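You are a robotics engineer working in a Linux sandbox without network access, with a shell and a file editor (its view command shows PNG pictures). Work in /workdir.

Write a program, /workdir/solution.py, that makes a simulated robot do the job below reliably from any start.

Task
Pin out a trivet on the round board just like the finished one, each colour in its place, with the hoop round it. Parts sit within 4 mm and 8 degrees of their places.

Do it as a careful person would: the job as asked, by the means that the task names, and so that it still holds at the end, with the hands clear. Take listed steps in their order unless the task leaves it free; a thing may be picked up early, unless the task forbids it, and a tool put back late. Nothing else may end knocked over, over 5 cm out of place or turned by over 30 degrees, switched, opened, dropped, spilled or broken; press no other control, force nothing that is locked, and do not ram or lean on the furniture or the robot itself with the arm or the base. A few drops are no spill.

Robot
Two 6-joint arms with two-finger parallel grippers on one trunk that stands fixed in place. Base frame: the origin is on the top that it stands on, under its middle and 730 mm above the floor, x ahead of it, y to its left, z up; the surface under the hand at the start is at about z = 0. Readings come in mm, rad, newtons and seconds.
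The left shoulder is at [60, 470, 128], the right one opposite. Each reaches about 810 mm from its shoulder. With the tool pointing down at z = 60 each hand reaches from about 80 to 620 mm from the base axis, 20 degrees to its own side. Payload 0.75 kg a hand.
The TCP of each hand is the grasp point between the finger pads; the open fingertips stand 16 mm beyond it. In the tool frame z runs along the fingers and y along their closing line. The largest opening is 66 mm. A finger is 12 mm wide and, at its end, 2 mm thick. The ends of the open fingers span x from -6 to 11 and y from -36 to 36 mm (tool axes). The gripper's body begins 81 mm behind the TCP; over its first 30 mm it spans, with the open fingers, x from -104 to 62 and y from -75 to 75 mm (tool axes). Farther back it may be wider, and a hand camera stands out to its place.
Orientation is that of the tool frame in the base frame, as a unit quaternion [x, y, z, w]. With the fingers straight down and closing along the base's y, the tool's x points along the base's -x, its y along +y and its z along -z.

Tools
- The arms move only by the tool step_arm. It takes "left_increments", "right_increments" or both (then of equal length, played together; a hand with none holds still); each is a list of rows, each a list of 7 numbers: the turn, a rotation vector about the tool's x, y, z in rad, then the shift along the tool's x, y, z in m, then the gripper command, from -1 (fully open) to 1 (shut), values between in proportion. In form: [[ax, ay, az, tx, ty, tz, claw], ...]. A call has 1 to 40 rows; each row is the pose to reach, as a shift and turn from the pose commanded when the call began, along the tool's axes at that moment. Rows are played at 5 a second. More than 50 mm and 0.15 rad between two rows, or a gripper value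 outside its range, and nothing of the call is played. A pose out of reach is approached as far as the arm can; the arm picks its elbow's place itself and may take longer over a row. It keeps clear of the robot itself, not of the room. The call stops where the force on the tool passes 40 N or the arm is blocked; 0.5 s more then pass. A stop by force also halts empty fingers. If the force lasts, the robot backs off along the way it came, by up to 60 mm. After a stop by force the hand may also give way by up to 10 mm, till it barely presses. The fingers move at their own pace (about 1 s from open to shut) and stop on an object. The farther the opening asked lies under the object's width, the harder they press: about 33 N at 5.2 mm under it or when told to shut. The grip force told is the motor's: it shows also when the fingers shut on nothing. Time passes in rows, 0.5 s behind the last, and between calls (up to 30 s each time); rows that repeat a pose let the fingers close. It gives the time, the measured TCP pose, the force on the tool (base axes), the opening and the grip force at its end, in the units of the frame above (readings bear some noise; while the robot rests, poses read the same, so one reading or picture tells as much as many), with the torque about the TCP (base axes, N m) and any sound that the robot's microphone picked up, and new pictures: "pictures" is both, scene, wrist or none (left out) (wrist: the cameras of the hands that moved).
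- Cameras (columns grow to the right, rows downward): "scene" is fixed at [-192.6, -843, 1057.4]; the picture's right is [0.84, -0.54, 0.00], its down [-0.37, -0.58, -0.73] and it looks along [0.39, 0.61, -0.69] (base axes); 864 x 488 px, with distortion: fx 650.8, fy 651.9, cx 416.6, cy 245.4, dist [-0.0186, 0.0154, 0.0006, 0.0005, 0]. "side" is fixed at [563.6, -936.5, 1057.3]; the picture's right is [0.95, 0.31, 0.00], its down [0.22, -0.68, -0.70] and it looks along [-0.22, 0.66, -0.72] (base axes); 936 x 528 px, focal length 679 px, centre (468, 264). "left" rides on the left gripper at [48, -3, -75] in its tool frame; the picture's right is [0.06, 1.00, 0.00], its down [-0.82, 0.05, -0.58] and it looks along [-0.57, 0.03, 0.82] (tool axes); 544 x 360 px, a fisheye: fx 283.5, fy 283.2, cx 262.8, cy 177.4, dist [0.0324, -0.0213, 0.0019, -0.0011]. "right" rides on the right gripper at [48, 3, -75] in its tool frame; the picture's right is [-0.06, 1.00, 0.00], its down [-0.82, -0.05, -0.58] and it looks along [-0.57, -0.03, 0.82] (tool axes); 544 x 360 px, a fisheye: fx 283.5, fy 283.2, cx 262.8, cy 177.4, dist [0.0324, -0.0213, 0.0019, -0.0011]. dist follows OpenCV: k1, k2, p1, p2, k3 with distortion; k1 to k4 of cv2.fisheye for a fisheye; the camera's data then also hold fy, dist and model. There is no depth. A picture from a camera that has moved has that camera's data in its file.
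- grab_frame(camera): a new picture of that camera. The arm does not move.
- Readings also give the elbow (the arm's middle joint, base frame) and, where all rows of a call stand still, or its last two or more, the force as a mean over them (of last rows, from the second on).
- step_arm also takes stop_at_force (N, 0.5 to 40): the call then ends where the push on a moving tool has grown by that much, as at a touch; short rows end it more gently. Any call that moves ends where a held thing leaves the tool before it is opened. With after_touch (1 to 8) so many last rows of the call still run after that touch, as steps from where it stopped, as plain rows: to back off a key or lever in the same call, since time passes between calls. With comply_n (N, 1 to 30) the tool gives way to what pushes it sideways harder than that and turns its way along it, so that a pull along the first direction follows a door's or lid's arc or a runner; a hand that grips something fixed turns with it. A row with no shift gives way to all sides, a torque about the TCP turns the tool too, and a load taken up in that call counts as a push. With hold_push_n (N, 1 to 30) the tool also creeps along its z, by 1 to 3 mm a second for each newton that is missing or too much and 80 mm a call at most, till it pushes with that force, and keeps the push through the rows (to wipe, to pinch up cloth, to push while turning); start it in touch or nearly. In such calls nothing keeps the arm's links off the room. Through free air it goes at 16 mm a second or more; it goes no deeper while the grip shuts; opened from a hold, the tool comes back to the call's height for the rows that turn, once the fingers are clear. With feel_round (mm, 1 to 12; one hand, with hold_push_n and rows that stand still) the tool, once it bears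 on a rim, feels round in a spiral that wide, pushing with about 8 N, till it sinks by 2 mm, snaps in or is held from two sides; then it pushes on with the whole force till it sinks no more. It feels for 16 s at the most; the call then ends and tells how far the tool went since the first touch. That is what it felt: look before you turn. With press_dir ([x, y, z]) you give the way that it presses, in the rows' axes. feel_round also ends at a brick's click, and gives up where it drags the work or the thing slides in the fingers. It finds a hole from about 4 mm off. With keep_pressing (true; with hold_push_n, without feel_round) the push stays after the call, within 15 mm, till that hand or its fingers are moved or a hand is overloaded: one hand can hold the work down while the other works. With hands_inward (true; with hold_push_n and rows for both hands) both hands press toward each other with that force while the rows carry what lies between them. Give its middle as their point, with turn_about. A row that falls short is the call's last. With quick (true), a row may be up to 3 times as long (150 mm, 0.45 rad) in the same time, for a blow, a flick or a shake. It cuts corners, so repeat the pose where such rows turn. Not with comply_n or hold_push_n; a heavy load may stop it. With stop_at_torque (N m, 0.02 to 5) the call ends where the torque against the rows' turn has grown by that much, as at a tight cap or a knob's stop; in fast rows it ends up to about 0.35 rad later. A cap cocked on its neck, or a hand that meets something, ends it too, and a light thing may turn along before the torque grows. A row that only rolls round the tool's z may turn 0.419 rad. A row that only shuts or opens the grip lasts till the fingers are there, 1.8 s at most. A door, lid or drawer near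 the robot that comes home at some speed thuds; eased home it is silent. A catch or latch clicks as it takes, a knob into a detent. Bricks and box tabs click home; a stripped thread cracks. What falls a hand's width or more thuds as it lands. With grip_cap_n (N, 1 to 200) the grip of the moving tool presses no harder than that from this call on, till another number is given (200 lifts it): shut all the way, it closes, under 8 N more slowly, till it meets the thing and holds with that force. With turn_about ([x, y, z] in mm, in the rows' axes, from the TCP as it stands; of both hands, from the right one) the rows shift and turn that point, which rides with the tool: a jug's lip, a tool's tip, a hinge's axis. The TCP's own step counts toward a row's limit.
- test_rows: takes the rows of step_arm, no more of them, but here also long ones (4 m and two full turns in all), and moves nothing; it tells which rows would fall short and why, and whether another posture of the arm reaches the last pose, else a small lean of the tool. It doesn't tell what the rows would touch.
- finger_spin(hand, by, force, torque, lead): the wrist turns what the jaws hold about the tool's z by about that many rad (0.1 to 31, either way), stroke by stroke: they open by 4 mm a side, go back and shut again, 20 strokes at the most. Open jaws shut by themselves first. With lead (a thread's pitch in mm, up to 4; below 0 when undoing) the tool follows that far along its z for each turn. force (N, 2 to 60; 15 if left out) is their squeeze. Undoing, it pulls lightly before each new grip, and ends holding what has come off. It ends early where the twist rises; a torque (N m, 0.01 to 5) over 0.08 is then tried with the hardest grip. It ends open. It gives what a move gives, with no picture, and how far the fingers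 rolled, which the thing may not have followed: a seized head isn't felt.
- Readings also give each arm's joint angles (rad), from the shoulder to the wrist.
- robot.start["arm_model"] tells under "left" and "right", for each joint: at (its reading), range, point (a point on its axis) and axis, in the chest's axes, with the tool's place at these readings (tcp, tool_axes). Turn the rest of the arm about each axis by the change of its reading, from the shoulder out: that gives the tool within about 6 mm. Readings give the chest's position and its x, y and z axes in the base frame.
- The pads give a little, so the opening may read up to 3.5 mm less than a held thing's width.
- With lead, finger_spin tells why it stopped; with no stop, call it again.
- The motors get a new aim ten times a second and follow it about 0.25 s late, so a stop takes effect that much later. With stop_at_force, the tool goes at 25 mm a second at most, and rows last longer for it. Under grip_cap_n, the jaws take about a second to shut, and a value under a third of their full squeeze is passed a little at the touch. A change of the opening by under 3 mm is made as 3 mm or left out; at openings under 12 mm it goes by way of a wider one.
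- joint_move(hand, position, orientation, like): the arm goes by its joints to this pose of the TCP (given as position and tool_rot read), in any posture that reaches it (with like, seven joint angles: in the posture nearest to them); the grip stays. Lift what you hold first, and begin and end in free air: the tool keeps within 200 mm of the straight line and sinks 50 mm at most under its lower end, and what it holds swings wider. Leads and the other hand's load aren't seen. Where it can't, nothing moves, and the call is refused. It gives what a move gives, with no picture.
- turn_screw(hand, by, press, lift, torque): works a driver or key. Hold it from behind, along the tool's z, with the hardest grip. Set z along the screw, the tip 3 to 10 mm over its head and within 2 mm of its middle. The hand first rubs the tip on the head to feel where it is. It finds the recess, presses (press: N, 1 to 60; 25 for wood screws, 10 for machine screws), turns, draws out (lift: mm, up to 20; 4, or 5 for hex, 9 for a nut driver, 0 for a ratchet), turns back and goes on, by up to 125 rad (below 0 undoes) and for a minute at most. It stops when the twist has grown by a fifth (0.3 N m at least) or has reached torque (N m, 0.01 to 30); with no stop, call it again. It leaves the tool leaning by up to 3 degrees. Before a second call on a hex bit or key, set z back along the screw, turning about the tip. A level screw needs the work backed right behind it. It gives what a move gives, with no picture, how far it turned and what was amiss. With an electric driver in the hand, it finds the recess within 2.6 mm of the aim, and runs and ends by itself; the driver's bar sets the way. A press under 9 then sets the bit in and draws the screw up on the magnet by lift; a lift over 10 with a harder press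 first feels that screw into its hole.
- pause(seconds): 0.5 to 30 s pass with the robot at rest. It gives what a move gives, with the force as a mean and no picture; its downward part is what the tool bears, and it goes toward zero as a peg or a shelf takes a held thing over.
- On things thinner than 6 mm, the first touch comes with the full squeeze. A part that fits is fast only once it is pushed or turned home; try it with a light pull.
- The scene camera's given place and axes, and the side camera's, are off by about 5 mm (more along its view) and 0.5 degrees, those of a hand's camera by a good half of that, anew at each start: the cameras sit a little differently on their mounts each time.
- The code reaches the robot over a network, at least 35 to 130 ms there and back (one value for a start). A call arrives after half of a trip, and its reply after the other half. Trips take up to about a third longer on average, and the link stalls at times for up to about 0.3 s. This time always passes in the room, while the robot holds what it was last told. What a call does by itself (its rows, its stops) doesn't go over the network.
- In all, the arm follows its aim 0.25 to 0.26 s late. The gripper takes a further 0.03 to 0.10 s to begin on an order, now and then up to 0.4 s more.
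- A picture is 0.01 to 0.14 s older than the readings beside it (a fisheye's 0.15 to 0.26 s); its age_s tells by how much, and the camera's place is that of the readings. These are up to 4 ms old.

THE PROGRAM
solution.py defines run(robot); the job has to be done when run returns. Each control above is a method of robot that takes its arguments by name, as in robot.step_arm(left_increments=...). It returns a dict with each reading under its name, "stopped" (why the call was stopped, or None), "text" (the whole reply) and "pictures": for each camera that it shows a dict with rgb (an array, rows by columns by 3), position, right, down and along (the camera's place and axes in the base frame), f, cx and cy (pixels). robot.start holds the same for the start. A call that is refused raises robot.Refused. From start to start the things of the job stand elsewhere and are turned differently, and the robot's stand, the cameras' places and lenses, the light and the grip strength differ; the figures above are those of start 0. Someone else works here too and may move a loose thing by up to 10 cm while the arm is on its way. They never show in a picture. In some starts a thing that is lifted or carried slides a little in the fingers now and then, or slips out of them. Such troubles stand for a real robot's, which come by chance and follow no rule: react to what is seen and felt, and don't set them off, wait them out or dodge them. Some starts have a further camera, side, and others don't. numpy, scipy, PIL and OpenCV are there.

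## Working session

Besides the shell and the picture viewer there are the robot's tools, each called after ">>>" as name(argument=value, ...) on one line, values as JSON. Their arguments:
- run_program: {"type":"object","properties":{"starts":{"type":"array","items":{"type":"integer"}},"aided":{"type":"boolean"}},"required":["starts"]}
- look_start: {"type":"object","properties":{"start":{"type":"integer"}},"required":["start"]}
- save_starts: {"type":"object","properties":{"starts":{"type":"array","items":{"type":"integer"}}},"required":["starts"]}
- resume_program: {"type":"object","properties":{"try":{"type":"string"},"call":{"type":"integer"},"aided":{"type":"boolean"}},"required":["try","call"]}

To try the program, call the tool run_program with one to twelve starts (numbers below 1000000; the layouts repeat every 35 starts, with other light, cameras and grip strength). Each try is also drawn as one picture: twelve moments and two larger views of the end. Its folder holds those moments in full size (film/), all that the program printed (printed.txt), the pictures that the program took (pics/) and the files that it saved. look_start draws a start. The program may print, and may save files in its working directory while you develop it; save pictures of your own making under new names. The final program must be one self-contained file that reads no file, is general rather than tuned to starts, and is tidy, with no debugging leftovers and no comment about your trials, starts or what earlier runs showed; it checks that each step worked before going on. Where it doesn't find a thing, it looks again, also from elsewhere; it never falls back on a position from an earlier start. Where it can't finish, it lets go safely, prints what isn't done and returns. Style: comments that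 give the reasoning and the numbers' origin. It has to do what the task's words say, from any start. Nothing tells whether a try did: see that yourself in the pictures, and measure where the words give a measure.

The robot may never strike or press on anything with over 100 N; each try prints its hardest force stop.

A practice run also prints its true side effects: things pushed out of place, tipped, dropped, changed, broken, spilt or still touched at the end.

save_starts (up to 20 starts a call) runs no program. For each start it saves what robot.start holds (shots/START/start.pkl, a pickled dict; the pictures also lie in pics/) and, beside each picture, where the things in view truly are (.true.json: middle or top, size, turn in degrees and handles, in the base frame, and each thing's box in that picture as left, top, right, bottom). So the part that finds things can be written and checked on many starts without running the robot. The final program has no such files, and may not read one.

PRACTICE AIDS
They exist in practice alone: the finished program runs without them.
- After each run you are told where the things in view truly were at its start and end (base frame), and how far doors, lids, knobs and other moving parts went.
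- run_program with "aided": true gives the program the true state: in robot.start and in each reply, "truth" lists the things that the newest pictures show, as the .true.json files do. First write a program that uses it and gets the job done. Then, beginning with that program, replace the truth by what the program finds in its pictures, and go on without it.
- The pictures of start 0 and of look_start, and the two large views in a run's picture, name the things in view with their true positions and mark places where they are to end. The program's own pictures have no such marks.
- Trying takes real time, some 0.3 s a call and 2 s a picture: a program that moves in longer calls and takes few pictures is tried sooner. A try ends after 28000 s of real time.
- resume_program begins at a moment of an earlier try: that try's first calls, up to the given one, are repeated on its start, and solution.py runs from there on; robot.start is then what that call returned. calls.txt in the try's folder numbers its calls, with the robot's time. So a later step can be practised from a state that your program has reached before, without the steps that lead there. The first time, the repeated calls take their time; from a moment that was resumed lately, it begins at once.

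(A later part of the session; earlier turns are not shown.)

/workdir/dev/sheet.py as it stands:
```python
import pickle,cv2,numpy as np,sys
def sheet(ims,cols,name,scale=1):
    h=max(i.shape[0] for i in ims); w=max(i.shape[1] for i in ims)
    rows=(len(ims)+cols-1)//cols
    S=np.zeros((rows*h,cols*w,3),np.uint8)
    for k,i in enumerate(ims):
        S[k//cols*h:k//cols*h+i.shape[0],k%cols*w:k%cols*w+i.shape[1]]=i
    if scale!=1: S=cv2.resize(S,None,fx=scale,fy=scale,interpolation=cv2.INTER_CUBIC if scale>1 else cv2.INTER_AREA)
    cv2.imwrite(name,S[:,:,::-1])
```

View /workdir/dev/a.png

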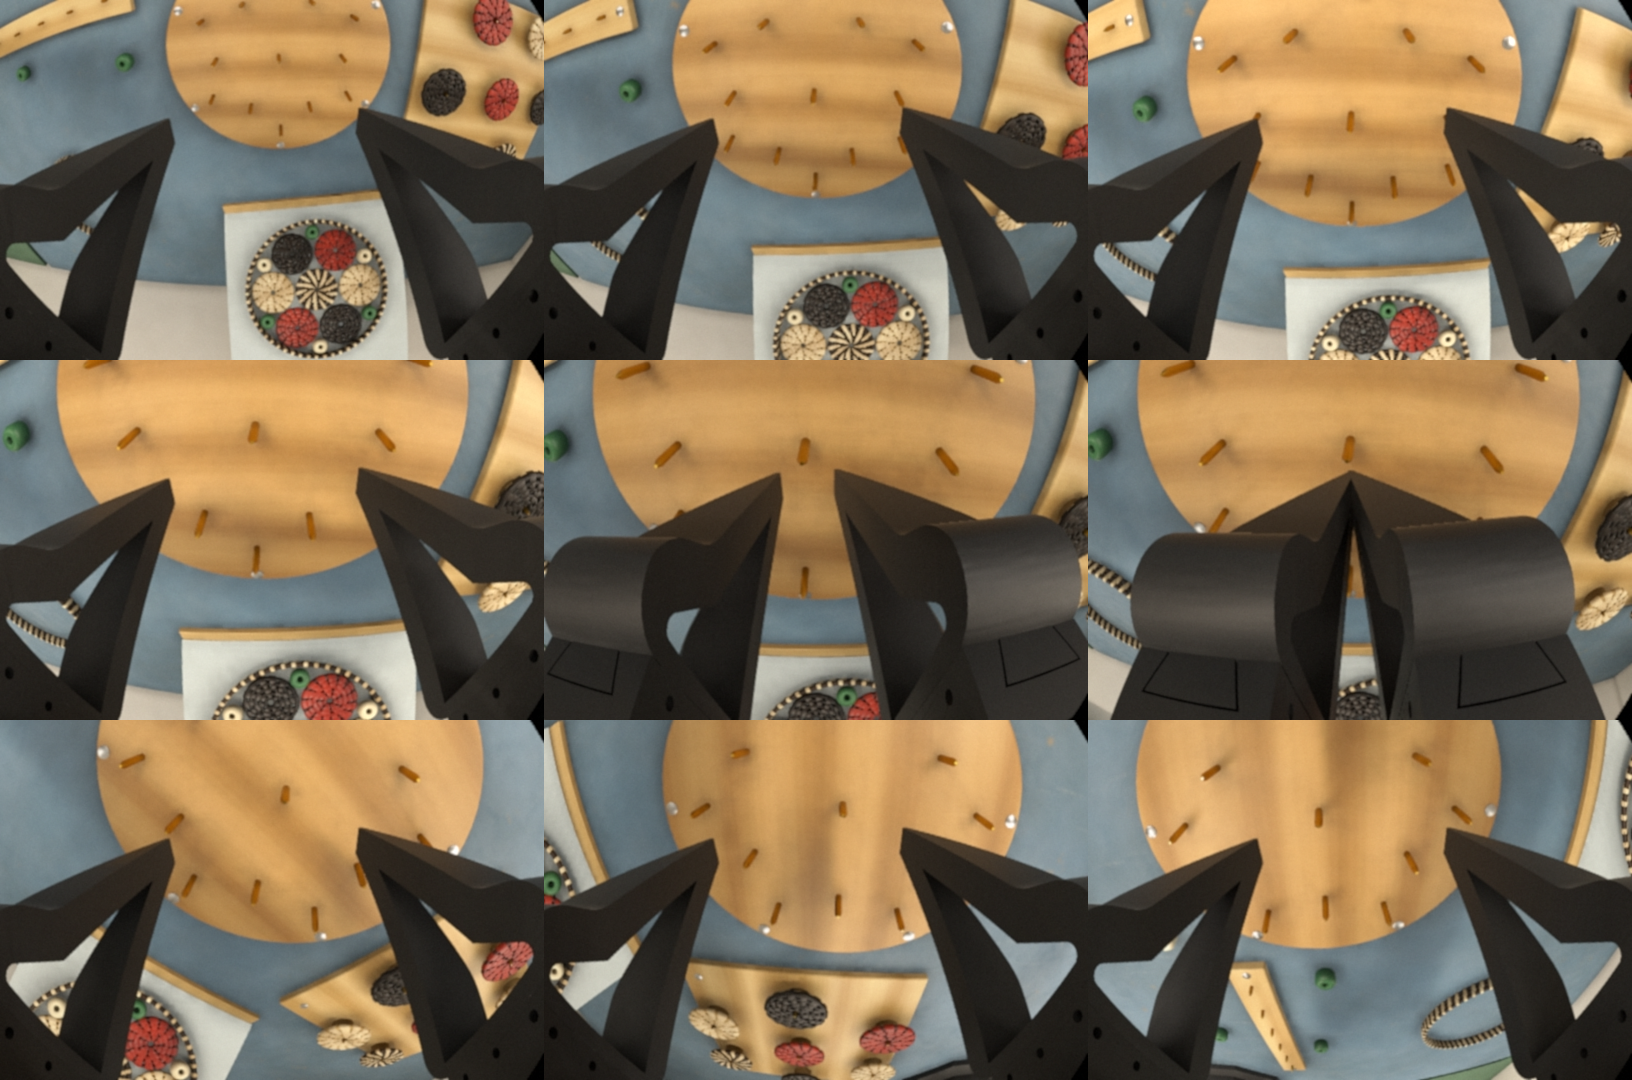

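View /workdir/dev/b.png

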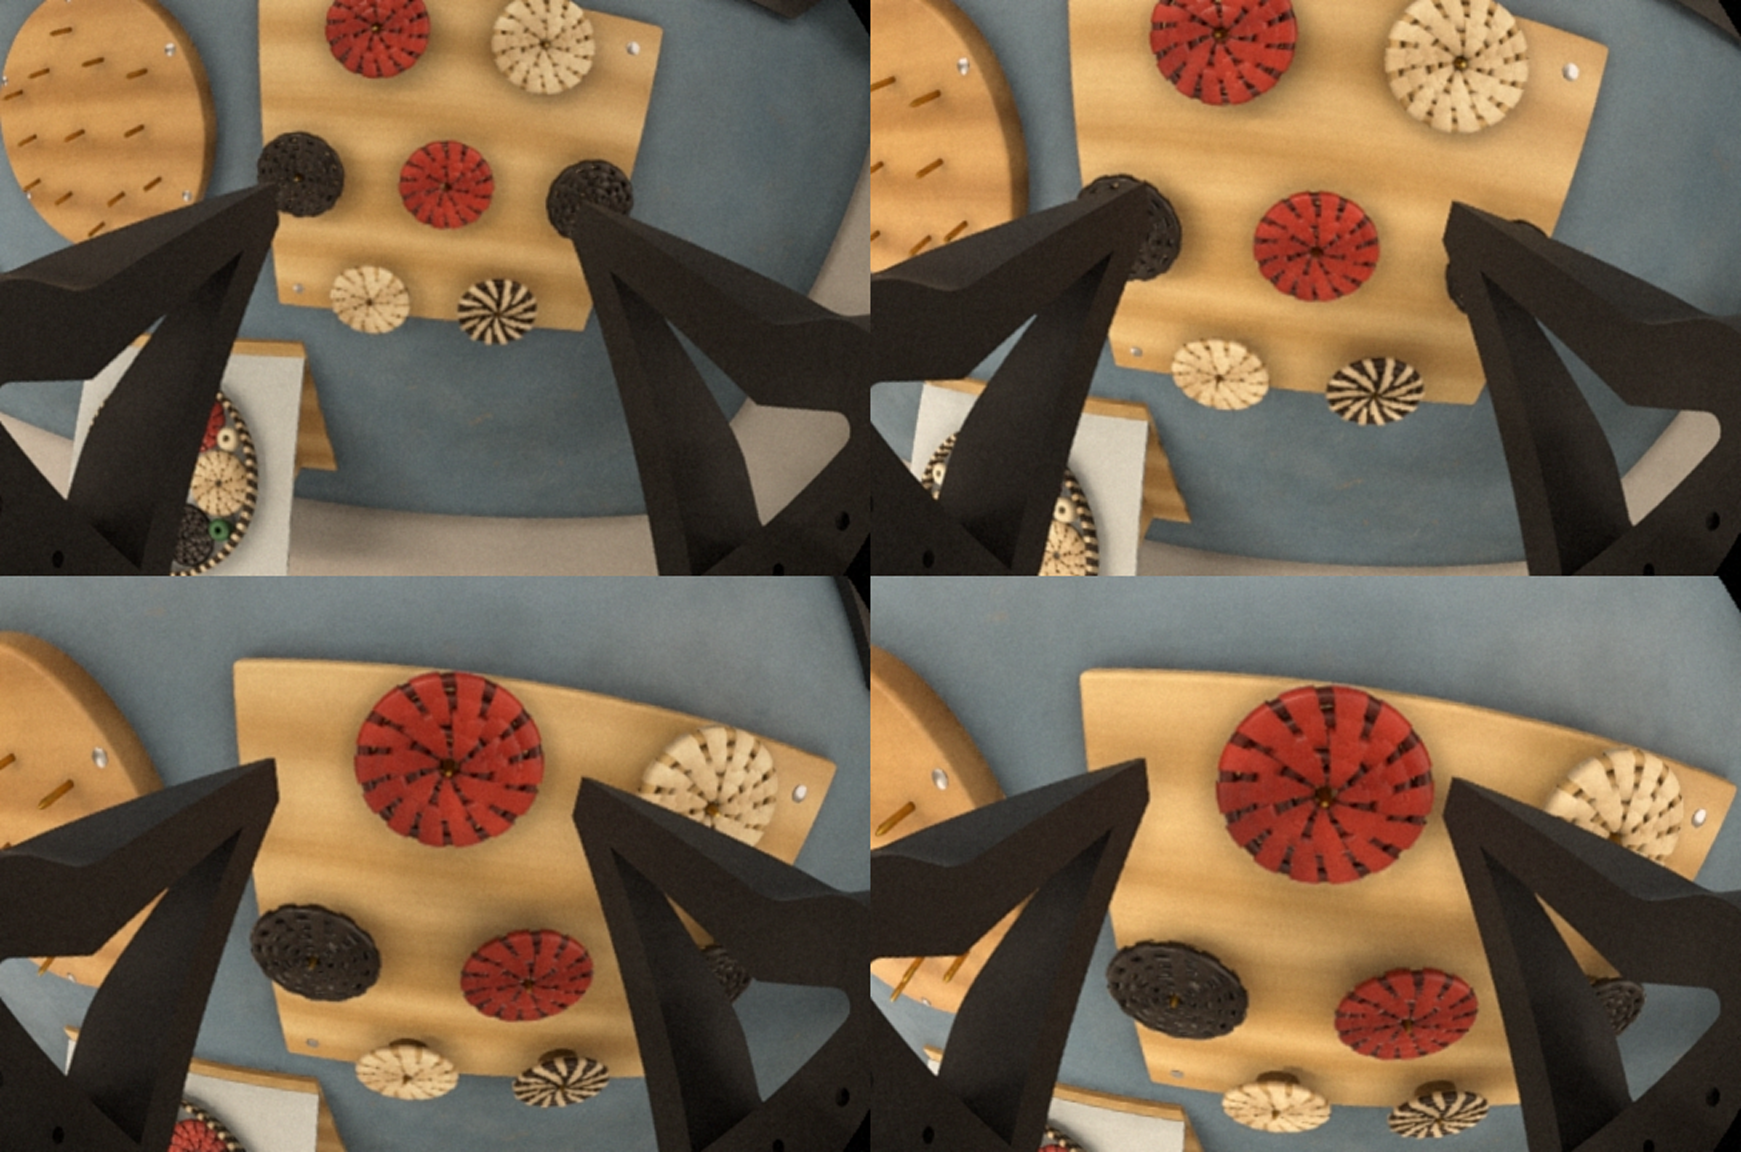

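```bash
cd /workdir; python3 -c "
import sys; sys.path.insert(0,'dev')
from sheet import *
L=pickle.load(open('runs/004_start0/log.pkl','rb'))
def im(i): return list(L[i][2]['pictures'].values())[0]['rgb']
sheet([im(25)[0:150,40:290],im(25)[0:150,280:530],im(36)[55:205,180:430],im(36)[210:360,130:380]],2,'dev/a.png',3.6)
"
cat > dev/cam.py <<'E'
import numpy as np, cv2
from scipy.spatial.transform import Rotation as Rot
class Cam:
    def __init__(s,pic):
        s.rgb=pic['rgb']; s.p=np.array(pic['position'],float)
        R=np.array([pic['right'],pic['down'],pic['along']],float).T
        u,_,v=np.linalg.svd(R); s.R=u@v
        s.f=np.array([pic['f'],pic.get('fy',pic['f'])]); s.c=np.array([pic['cx'],pic['cy']])
        s.model=pic.get('model'); s.k=np.array(pic.get('dist',[0]*5),float)
    def pix(s,Q):
        Q=np.asarray(Q,float)
        if s.model=='fisheye':
            r=np.hypot(Q[...,0],Q[...,1])+1e-12; t=np.arctan2(r,Q[...,2]); k=s.k; t2=t*t
            td=t*(1+t2*(k[0]+t2*(k[1]+t2*(k[2]+t2*k[3]))))
            return Q[...,:2]*(td/r)[...,None]*s.f+s.c
        x=Q[...,0]/Q[...,2]; y=Q[...,1]/Q[...,2]; r2=x*x+y*y; k=s.k
        g=1+r2*(k[0]+r2*(k[1]+r2*k[4]))
        return np.stack([x*g+2*k[2]*x*y+k[3]*(r2+2*x*x),y*g+k[2]*(r2+2*y*y)+2*k[3]*x*y],-1)*s.f+s.c
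    def proj(s,P): return s.pix((np.asarray(P,float)-s.p)@s.R)
    def dirs(s,uv):
        m=(np.asarray(uv,float)-s.c)/s.f
        if s.model=='fisheye':
            td=np.hypot(m[...,0],m[...,1])+1e-12; t=td.copy(); k=s.k
            for _ in range(8):
                t2=t*t; t=td/(1+t2*(k[0]+t2*(k[1]+t2*(k[2]+t2*k[3]))))
            return np.concatenate([m*(np.sin(t)/td)[...,None],np.cos(t)[...,None]],-1)
        q=m.copy()
        for _ in range(6):
            Q=np.concatenate([q,np.ones_like(q[...,:1])],-1); q=q+m-(s.pix(Q)-s.c)/s.f
        Q=np.concatenate([q,np.ones_like(q[...,:1])],-1)
        return Q/np.linalg.norm(Q,axis=-1,keepdims=True)
    def onz(s,uv,z):
        d=s.dirs(uv)@s.R.T
        return s.p+d*((z-s.p[2])/d[...,2])[...,None]
    def top(s,x0,x1,y0,y1,z,res=1.0):
        xs=np.arange(x1,x0,-res); ys=np.arange(y1,y0,-res)
        X,Y=np.meshgrid(xs,ys,indexing='ij')
        uv=s.proj(np.stack([X,Y,np.full_like(X,z)],-1)).astype(np.float32)
        return cv2.remap(s.rgb,uv[...,0],uv[...,1],cv2.INTER_CUBIC)
E
python3 -c "
import sys; sys.path.insert(0,'dev')
from sheet import *; from cam import *
D=[pickle.load(open(f'shots/{s}/start.pkl','rb')) for s in range(35)]
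ims=[]
for s in range(35):
    ims.append(Cam(D[s]['pictures']['scene']).top(-60,680,-500,480,12,3.0))
sheet(ims,7,'dev/b.png',0.85)
"
```

```text
(no output)
```

View /workdir/dev/a.png

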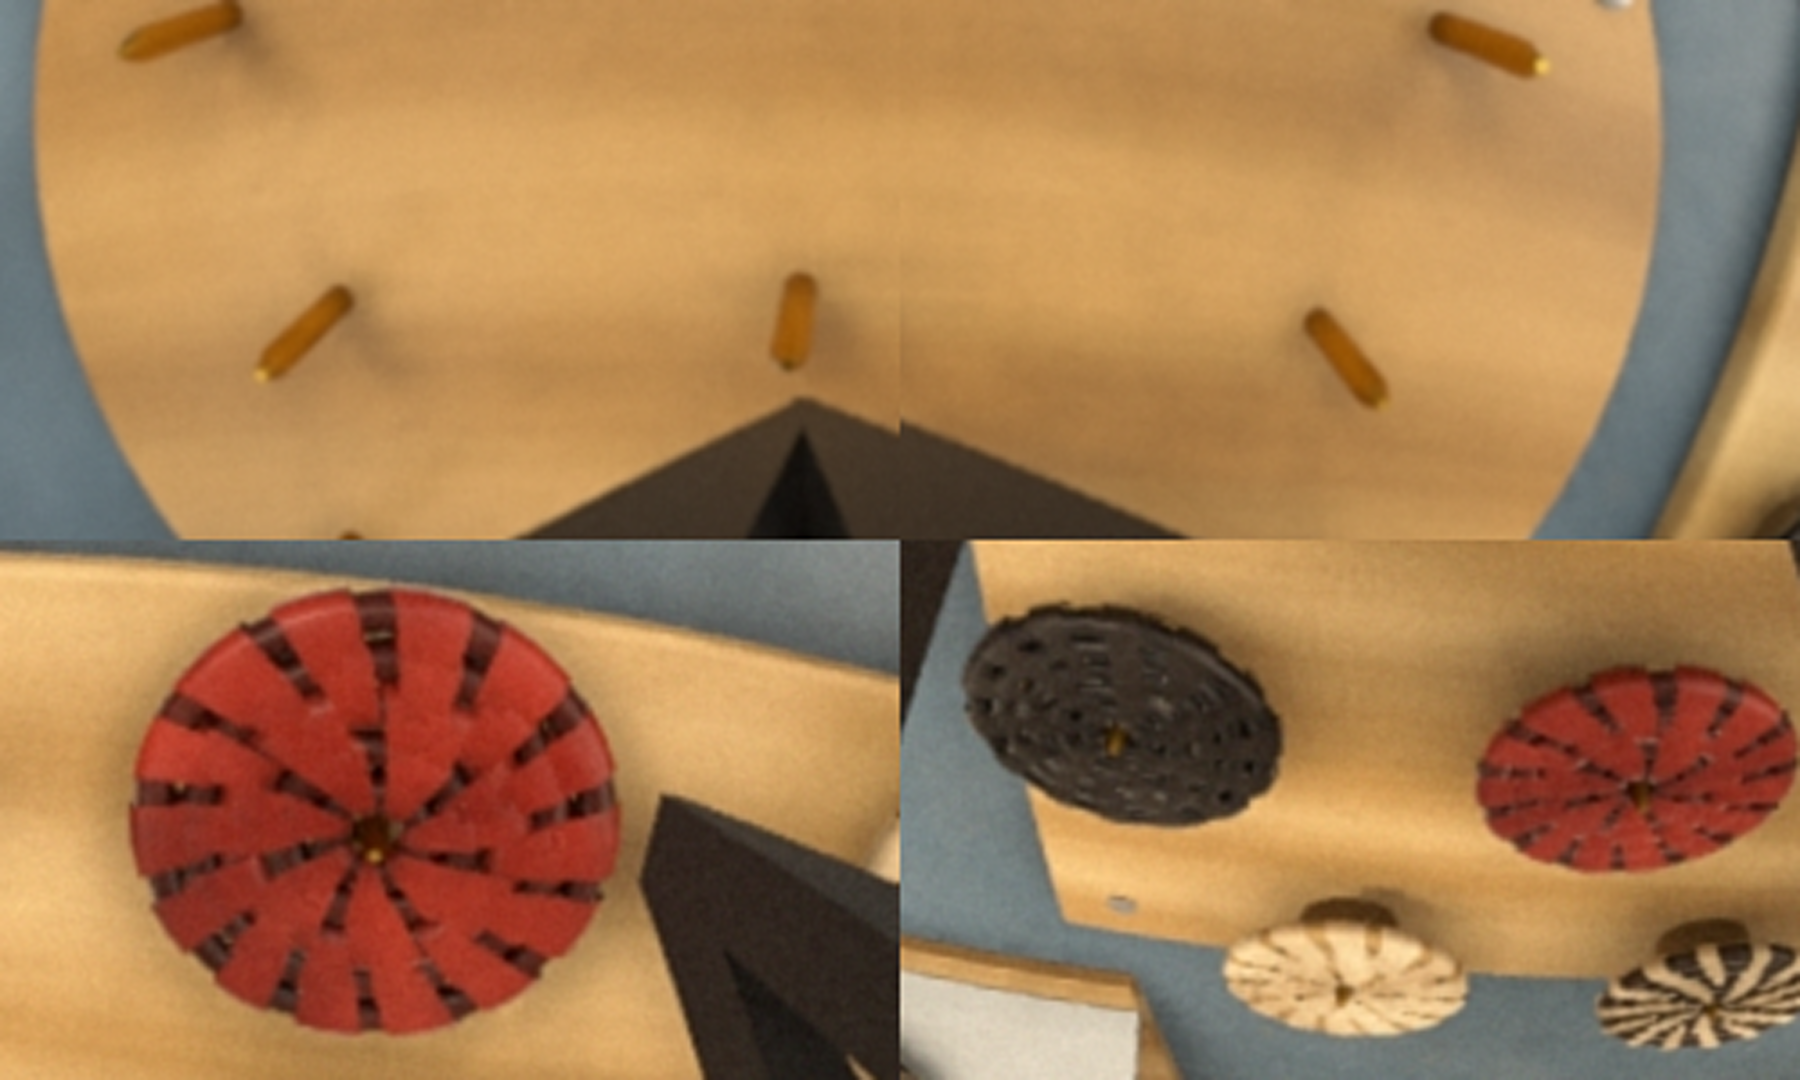

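View /workdir/dev/b.png

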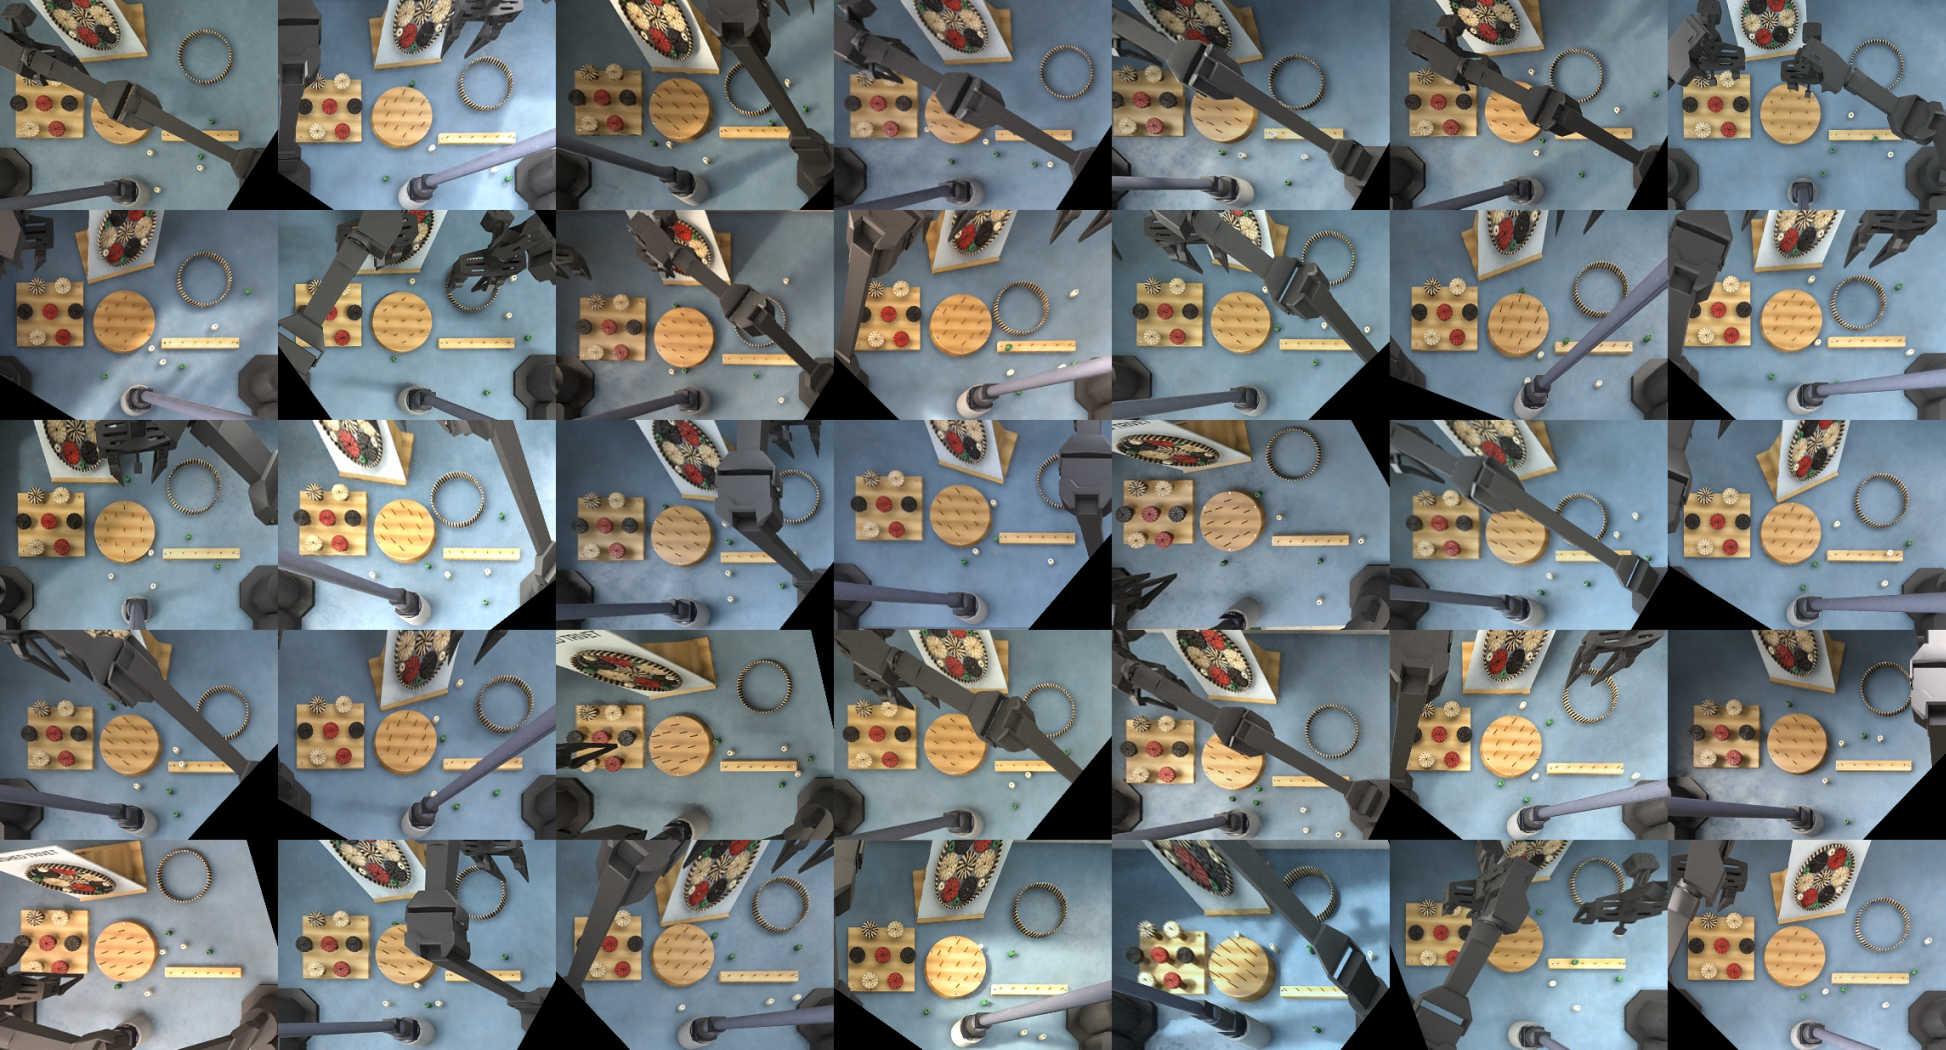

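```bash
cd /workdir; cat > dev/kin.py <<'E'
import numpy as np
from scipy.spatial.transform import Rotation as Rot
J6=[0,1,3,4,5,6]
def rv(w): return Rot.from_rotvec(w).as_matrix()
def lg(R): return Rot.from_matrix(R).as_rotvec()
def orth(R):
    u,_,v=np.linalg.svd(R); return u@v
class Kin:
    def __init__(s,start,h):
        m=start['arm_model'][h]; c=np.array([0,0,128.])
        s.at=np.array(m['at'])[J6]; s.pt=np.array(m['point'])[J6]+c
        s.ax=np.array(m['axis'])[J6]; s.ax/=np.linalg.norm(s.ax,axis=1)[:,None]
        s.p0=np.array(m['tcp'])+c; s.R0=orth(np.array(m['tool_axes']).T)
        s.range=np.array(m['range'])[J6]
    def fk(s,q,jac=False):
        R=np.eye(3); t=np.zeros(3); P=[];A=[]
        for i in range(6):
            P.append(R@s.pt[i]+t); A.append(R@s.ax[i])
            Ri=rv(s.ax[i]*(q[i]-s.at[i])); t=R@(s.pt[i]-Ri@s.pt[i])+t; R=R@Ri
        p=R@s.p0+t; R=R@s.R0
        if jac:
            P=np.array(P);A=np.array(A)
            return p,R,np.vstack([np.cross(A,p-P).T,A.T])
        return p,R
    def ik(s,p,R,q):
        q=np.array(q,float)
        for _ in range(50):
            p1,R1,J=s.fk(q,True)
            e=np.r_[p-p1,lg(R@R1.T)]
            if np.abs(e[:3]).max()<1e-3 and np.abs(e[3:]).max()<1e-6: break
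            d=np.linalg.solve(J,e); q+=d*min(1,0.3/np.abs(d).max())
        return q
E
cat > dev/an1.py <<'E'
import sys,pickle; sys.path.insert(0,'dev')
from kin import *; from cam import *
np.set_printoptions(precision=1,suppress=True,linewidth=200)
L=pickle.load(open(sys.argv[1],'rb'))
S=L[0][2]
for h in ('right','left'):
    K=Kin(S,h)
    pc=np.array(S[h+'_position']); Rc=Rot.from_quat(S[h+'_tool_rot']).as_matrix()
    qp=None
    for i,(tag,kw,r) in enumerate(L):
        if i and kw.get('h')!=h: continue
        if i:
            row=np.array(kw['rows'][-1]); pc=pc+Rc@row[3:6]*1000; Rc=Rc@rv(row[:3])
        qr=np.array(r[h+'_joint angles'])[J6]
        p=np.array(r[h+'_position']); R=Rot.from_quat(r[h+'_tool_rot']).as_matrix()
        c=Cam(r['pictures'][h])
        pf,Rf,J=K.fk(qr,True)
        qc=K.ik(pc,Rc,qr)
        F=np.r_[np.array(r[h+'_contact_force'])/1000,r[h+'_ft_torque']]
        print(i,'fkerr',p-pf,'cam',R.T@(c.p-p),'dq',(qr-(qp if qp is not None else qr))*1000,'qc-q',(qc-qr)*1000,'tau',np.round(J.T@F,2).tolist())
        qp=qr
E
python3 dev/an1.py runs/004_start0/log.pkl
```

```text
0 fkerr [-0.4  0.2 -0.2] cam [ 47.9   1.8 -76.1] dq [0. 0. 0. 0. 0. 0.] qc-q [ 0.6 -0.8  2.3  0.6 -1.6 -0. ] tau [0.13, -0.25, -0.27, 0.05, -0.15, -0.02]
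1 fkerr [ 0.4 -0.3  0.1] cam [ 48.1   2.1 -76. ] dq [  13.  173. -333.    0.  153.   12.] qc-q [ 26.   28.    0.   -2.2 -38.1  29.5] tau [-0.41, -0.37, 0.28, -0.17, 0.87, 0.0]
2 fkerr [ 0.2 -0.1  0.1] cam [ 47.8   1.9 -76.1] dq [ 82.  54. -42.  -1. -28.  80.] qc-q [ 32.5  39.6   0.   -6.3 -44.   42. ] tau [0.32, -0.56, -0.01, 0.18, 0.52, -0.04]
3 fkerr [-0.2  0.4 -0.6] cam [ 47.9   1.4 -76. ] dq [   8. -126.  489.   -5. -328.   23.] qc-q [  34.2  306.1 -600.    -1.5  260.9   34.6] tau [-0.43, -1.53, -5.13, -0.1, -4.9, -0.02]
4 fkerr [-0.3 -0.3 -0.8] cam [ 48.2   1.9 -75.9] dq [   0.  -42.  190.    5. -176.   -4.] qc-q [  37.   269.1 -528.1   -4.6  223.    34.5] tau [0.08, -0.87, -4.97, -0.05, -4.41, -0.01]
5 fkerr [-0.1  0.5  0.7] cam [ 47.9   1.7 -76.1] dq [-63.  53. -52.   0. -26. -68.] qc-q [  37.9  343.4 -641.7   -2.8  282.7   34.9] tau [-0.29, 1.33, 4.15, -0.14, 3.68, 0.03]
6 fkerr [-0.4 -0.1  0.1] cam [ 48.    1.8 -75.9] dq [  0.  35. -25.   0.   5.  -5.] qc-q [  36.   323.3 -600.    -2.6  272.2   38. ] tau [-0.47, 1.98, 4.63, -0.17, 3.68, 0.05]
7 fkerr [-0.3  0.2  0.1] cam [ 48.    1.9 -75.9] dq [ 0.  0. -1.  0.  3.  0.] qc-q [  34.4  323.9 -600.    -2.5  269.5   36.5] tau [0.08, 2.17, 4.56, 0.09, 3.52, -0.01]
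8 fkerr [ 0.1 -0.1  0.7] cam [ 47.7   2.  -75.8] dq [ 0.  7. -9.  0.  4. -2.] qc-q [  32.9  321.5 -600.    -2.5  270.    36.9] tau [-0.06, 2.61, 5.01, 0.02, 3.78, 0.0]
9 fkerr [ 0.1 -0.1 -0. ] cam [ 47.7   1.8 -75.9] dq [-1.  3. -9.  0.  5. -1.] qc-q [  32.3  323.1 -600.    -2.5  269.4   36.4] tau [0.1, 2.21, 4.72, 0.14, 3.71, 0.05]
10 fkerr [ 0.2 -0.2 -0.1] cam [ 47.7   1.8 -75.9] dq [-4.  5. -9.  0.  4. -4.] qc-q [  33.2  322.8 -600.    -2.5  269.7   37.3] tau [-0.02, 2.3, 4.74, 0.07, 3.72, 0.03]
11 fkerr [ 0.3 -0.1 -0.1] cam [ 47.8   1.7 -76. ] dq [0. 0. 0. 0. 0. 0.] qc-q [  34.8  322.7 -600.    -2.5  269.8   38.8] tau [-0.47, 1.75, 3.53, -0.13, 2.72, -0.03]
12 fkerr [ 0.3 -0.1 -0.2] cam [ 47.7   1.7 -76. ] dq [0. 0. 0. 0. 0. 0.] qc-q [  36.3  322.5 -600.    -2.5  269.9   40.4] tau [0.27, -1.57, -1.46, 0.14, -0.64, 0.03]
13 fkerr [-0.1  0.  -0.2] cam [ 47.8   2.  -76.2] dq [ 0.  0.  7.  0. -2.  2.] qc-q [  39.4  318.8 -600.    -2.5  268.7   41.4] tau [0.14, -1.63, -2.6, 0.09, -1.76, -0.0]
14 fkerr [ 0.3  0.1 -0.2] cam [ 47.9   1.9 -76. ] dq [ 4.  0. 11.  0. -5.  3.] qc-q [  38.5  313.1 -600.    -2.6  268.4   41.5] tau [-0.05, -1.41, -3.41, 0.01, -2.72, -0.04]
15 fkerr [0.2 0.1 0.3] cam [ 47.8   1.7 -75.8] dq [ 3.  0. -5.  0.  1.  2.] qc-q [  36.8  316.2 -600.    -2.6  269.3   40.8] tau [-0.46, 2.62, 4.04, -0.12, 2.71, -0.02]
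16 fkerr [-0.2 -0.1 -0.3] cam [ 47.9   2.  -75.7] dq [  0.   4. -23.   0.  11.   2.] qc-q [  38.   324.2 -600.    -2.6  269.2   40. ] tau [0.11, 2.05, 4.67, 0.08, 3.83, -0.01]
17 fkerr [ 0.5 -0.3  0.5] cam [ 47.8   1.8 -75.9] dq [ 2.  2. 10.  0. -5.  0.] qc-q [  34.8  316.6 -600.    -2.6  269.9   38.8] tau [0.74, -1.58, -2.86, 0.35, -2.05, 0.01]
18 fkerr [ 0.7 -0.4 -0.1] cam [ 48.2   2.  -75.8] dq [ 0.  0. 16.  0. -7.  0.] qc-q [  33.5  308.  -600.    -2.6  269.4   37.5] tau [0.1, -1.29, -3.95, 0.1, -3.4, 0.01]
19 fkerr [-0.5 -0.3  0.4] cam [ 48.2   2.2 -76. ] dq [ -2.  -2.  25.   0. -13.   0.] qc-q [  34.3  310.5 -627.2   -2.6  284.1   36.3] tau [-0.05, -0.81, -4.39, 0.03, -4.05, -0.0]
20 fkerr [-0.5 -0.2 -0.1] cam [ 48.1   2.1 -76. ] dq [ 0. -2.  1.  0.  0.  0.] qc-q [  34.3  301.7 -612.8   -2.6  279.6   36.3] tau [-0.01, -0.38, -3.86, 0.05, -3.95, 0.02]
21 fkerr [-0.2  0.3  0.3] cam [ 47.8   1.8 -76. ] dq [0. 0. 0. 0. 7. 0.] qc-q [  34.3  299.8 -615.5   -2.6  277.2   36.3] tau [-0.12, 2.32, 0.52, -0.0, -0.93, -0.0]
22 fkerr [-0.3 -0.  -0.6] cam [ 48.    1.5 -76. ] dq [ 0. -2. -1.  0. -3.  0.] qc-q [  34.3  303.9 -612.2   -2.6  275.8   36.3] tau [0.05, -0.72, -4.2, 0.06, -3.9, 0.01]
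23 fkerr [-0.2  0.1 -0.5] cam [ 48.1   1.7 -76. ] dq [ 0.  0.  0.  0. -2.  0.] qc-q [  34.3  314.4 -627.    -2.6  282.    36.3] tau [0.37, -0.52, -3.5, 0.19, -3.27, -0.0]
24 fkerr [ 0.1  0.3 -0. ] cam [ 47.9   1.8 -76.1] dq [ 0. -1.  7.  1. -5. -2.] qc-q [  34.3  314.4 -631.8   -3.6  285.9   38.3] tau [0.43, -0.84, -4.75, 0.11, -4.42, 0.04]
25 fkerr [ 0.2 -0.3  0.4] cam [ 48.    1.7 -76. ] dq [ 0.  0.  0. -1. -2.  0.] qc-q [  34.3  314.4 -631.8   -2.6  287.9   38.3] tau [0.0, -1.44, -4.51, 0.09, -3.86, 0.03]
26 fkerr [0.3 0.  0.4] cam [ 48.1   2.  -76. ] dq [ 0. -2. -2.  1.  5.  0.] qc-q [  34.3  316.7 -630.5   -3.6  283.2   38.3] tau [-0.24, 2.25, 1.93, -0.16, 0.63, 0.0]
27 fkerr [ 0.1 -0.4 -0.1] cam [ 48.6   2.5 -76. ] dq [  -2.   -9.  -60.   -3.   55. -780.] qc-q [  34.7  298.  -600.    -5.1  269.1   36. ] tau [0.06, -1.31, -5.16, 0.02, -4.83, -0.04]
28 fkerr [ 0.  -0.3 -0.1] cam [ 48.7   3.  -75.8] dq [   0.   -2.  -17.   -3.   15. -784.] qc-q [  34.5  302.4 -600.    -2.8  265.8   32.8] tau [0.22, -1.07, -4.54, 0.06, -4.32, 0.04]
29 fkerr [ 0.3 -0.3  0.1] cam [ 47.3   1.9 -76. ] dq [  -1.   -5.   21.    5.  -19. 2341.] qc-q [  34.1  300.9 -600.    -2.   269.6   45.4] tau [0.28, -1.81, -5.41, 0.12, -4.8, -0.0]
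30 fkerr [ 0.6  0.  -0.2] cam [ 46.5   2.5 -76.1] dq [  0.  -2.   0.   0.   4. 799.] qc-q [  35.1  301.9 -600.    -4.4  268.2   42.4] tau [-0.47, -1.55, -5.18, -0.22, -4.68, -0.02]
31 fkerr [ 0.   0.3 -0.2] cam [ 48.2   1.8 -76.2] dq [   -2.    63.  -367.     0.   288. -1565.] qc-q [ 38.5  31.9   0.   -5.8 -43.9  35. ] tau [-0.15, 1.72, 2.98, -0.05, 3.17, 0.01]
32 fkerr [-0.1 -0.1 -0.2] cam [ 47.9   1.9 -75.9] dq [ -532. -1080.  1437.     7.  -341.  -548.] qc-q [120.5  60.2 -39.9  -7.6 -29.1 125.9] tau [0.02, 0.2, -2.45, 0.12, -2.04, 0.01]
0 fkerr [0.2 0.4 0.1] cam [ 48.6  -1.9 -74.7] dq [0. 0. 0. 0. 0. 0.] qc-q [-1.4 -0.8  0.5  0.  -0.8 -0.2] tau [0.18, 0.03, -0.03, 0.12, 0.01, -0.0]
33 fkerr [ 0.3  0.3 -0.2] cam [ 48.7  -1.8 -74.5] dq [  63. -175.  639.    2. -470.   63.] qc-q [  2.1 -10.1   9.1   1.1  -3.9   3. ] tau [-0.23, -0.11, -3.11, -0.29, -1.62, -0.02]
34 fkerr [ 0.2 -0.1  0.4] cam [ 48.6  -1.4 -74.7] dq [  10.   44.  224.   -2. -288.   12.] qc-q [-4.1  3.2 10.5  2.7 -8.6 -5.9] tau [-0.03, -1.09, -1.37, 0.07, 0.15, 0.0]
35 fkerr [-0.1  0.1 -0.1] cam [ 48.3  -1.7 -74.7] dq [ 213.  101.   83.   -3. -181.  213.] qc-q [-5.6 10.6  4.4  9.4 -2.5 -9.9] tau [-0.19, -1.08, -1.45, -0.1, 0.02, -0.0]
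36 fkerr [ 0.2  0.4 -0.3] cam [ 48.8  -1.8 -74.7] dq [ -3.  51.  23.  10. -67. -12.] qc-q [-5.1  8.8  8.9  4.6 -4.  -1.9] tau [0.24, -1.22, -1.52, 0.01, -0.03, -0.05]
37 fkerr [ 0.3 -0.4  0.3] cam [ 48.6  -1.7 -74.6] dq [  -2. -105. -101.   -2.  236.    9.] qc-q [ -1.5  -7.6 -13.6  -0.9   5.6   0.1] tau [-0.1, 1.58, 1.45, 0.1, -0.37, 0.08]
38 fkerr [ 0.2 -0.1  0.1] cam [ 48.8  -1.7 -74.7] dq [ 235.  607. -944.  -14.  302.  228.] qc-q [-1.5  0.1 -8.5  4.6  2.   5.1] tau [-0.16, 1.3, 4.22, 0.03, 2.58, -0.01]
39 fkerr [-0.   0.  -0.1] cam [ 48.7  -1.6 -74.2] dq [ -73.  115.   61.    2. -182.  -59.] qc-q [-2.7  4.6  9.  10.6 -6.1 -7.5] tau [0.21, -1.82, -1.46, -0.08, -0.12, -0.03]
40 fkerr [-0.1 -0.2  0.5] cam [ 49.1  -2.6 -74.4] dq [  -2.    6.    0.    9.   23. -798.] qc-q [ -3.6 -11.5  -1.4   9.1   2.8  -7.7] tau [0.16, 0.81, 0.32, 0.19, -0.34, 0.04]
41 fkerr [ 0.3  0.  -0.5] cam [ 48.8  -3.9 -74.6] dq [  -1.   -2.  -14.    1.   21. -783.] qc-q [ -3.6 -22.8  -0.1   6.1  -6.6  -7.3] tau [0.23, 1.28, -0.46, -0.0, -0.88, -0.01]
42 fkerr [ 0.1  0.4 -0.1] cam [ 47.6  -1.6 -74.6] dq [   0.  -11.    0.   -6.  -16. 2351.] qc-q [ -2.2 -26.6   3.7   8.7  -2.2  -2.6] tau [-0.08, 0.98, -1.86, 0.1, -1.96, 0.05]
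43 fkerr [0.1 0.1 0.5] cam [ 48.6  -1.9 -74.6] dq [   1.  -36. -314.    5.  360. -774.] qc-q [ -4.1 -21.3  -2.6   6.9  -4.2  -8.5] tau [-0.17, 2.82, 2.96, 0.01, 0.99, 0.02]
```

```bash
cd /workdir; python3 -c "
import sys; sys.path.insert(0,'dev')
from sheet import *; from cam import *
L=pickle.load(open('runs/004_start0/log.pkl','rb'))
D=[pickle.load(open(f'shots/{s}/start.pkl','rb')) for s in range(35)]
ims=[]
for c in [Cam(D[14]['pictures']['scene']),Cam(D[6]['pictures']['scene']),Cam(D[28]['pictures']['side']),Cam(D[7]['pictures']['scene']),Cam(D[7]['pictures']['side']),Cam(L[2][2]['pictures']['right'])]:
    t=c.top(170,410,-80,160,20,0.4).copy()
    for k in range(0,601,50): 
        t[min(k,599),::4]=255; t[::4,min(k,599)]=255
    ims.append(t)
sheet(ims,3,'dev/b.png')
"
```

```text
(no output)
```

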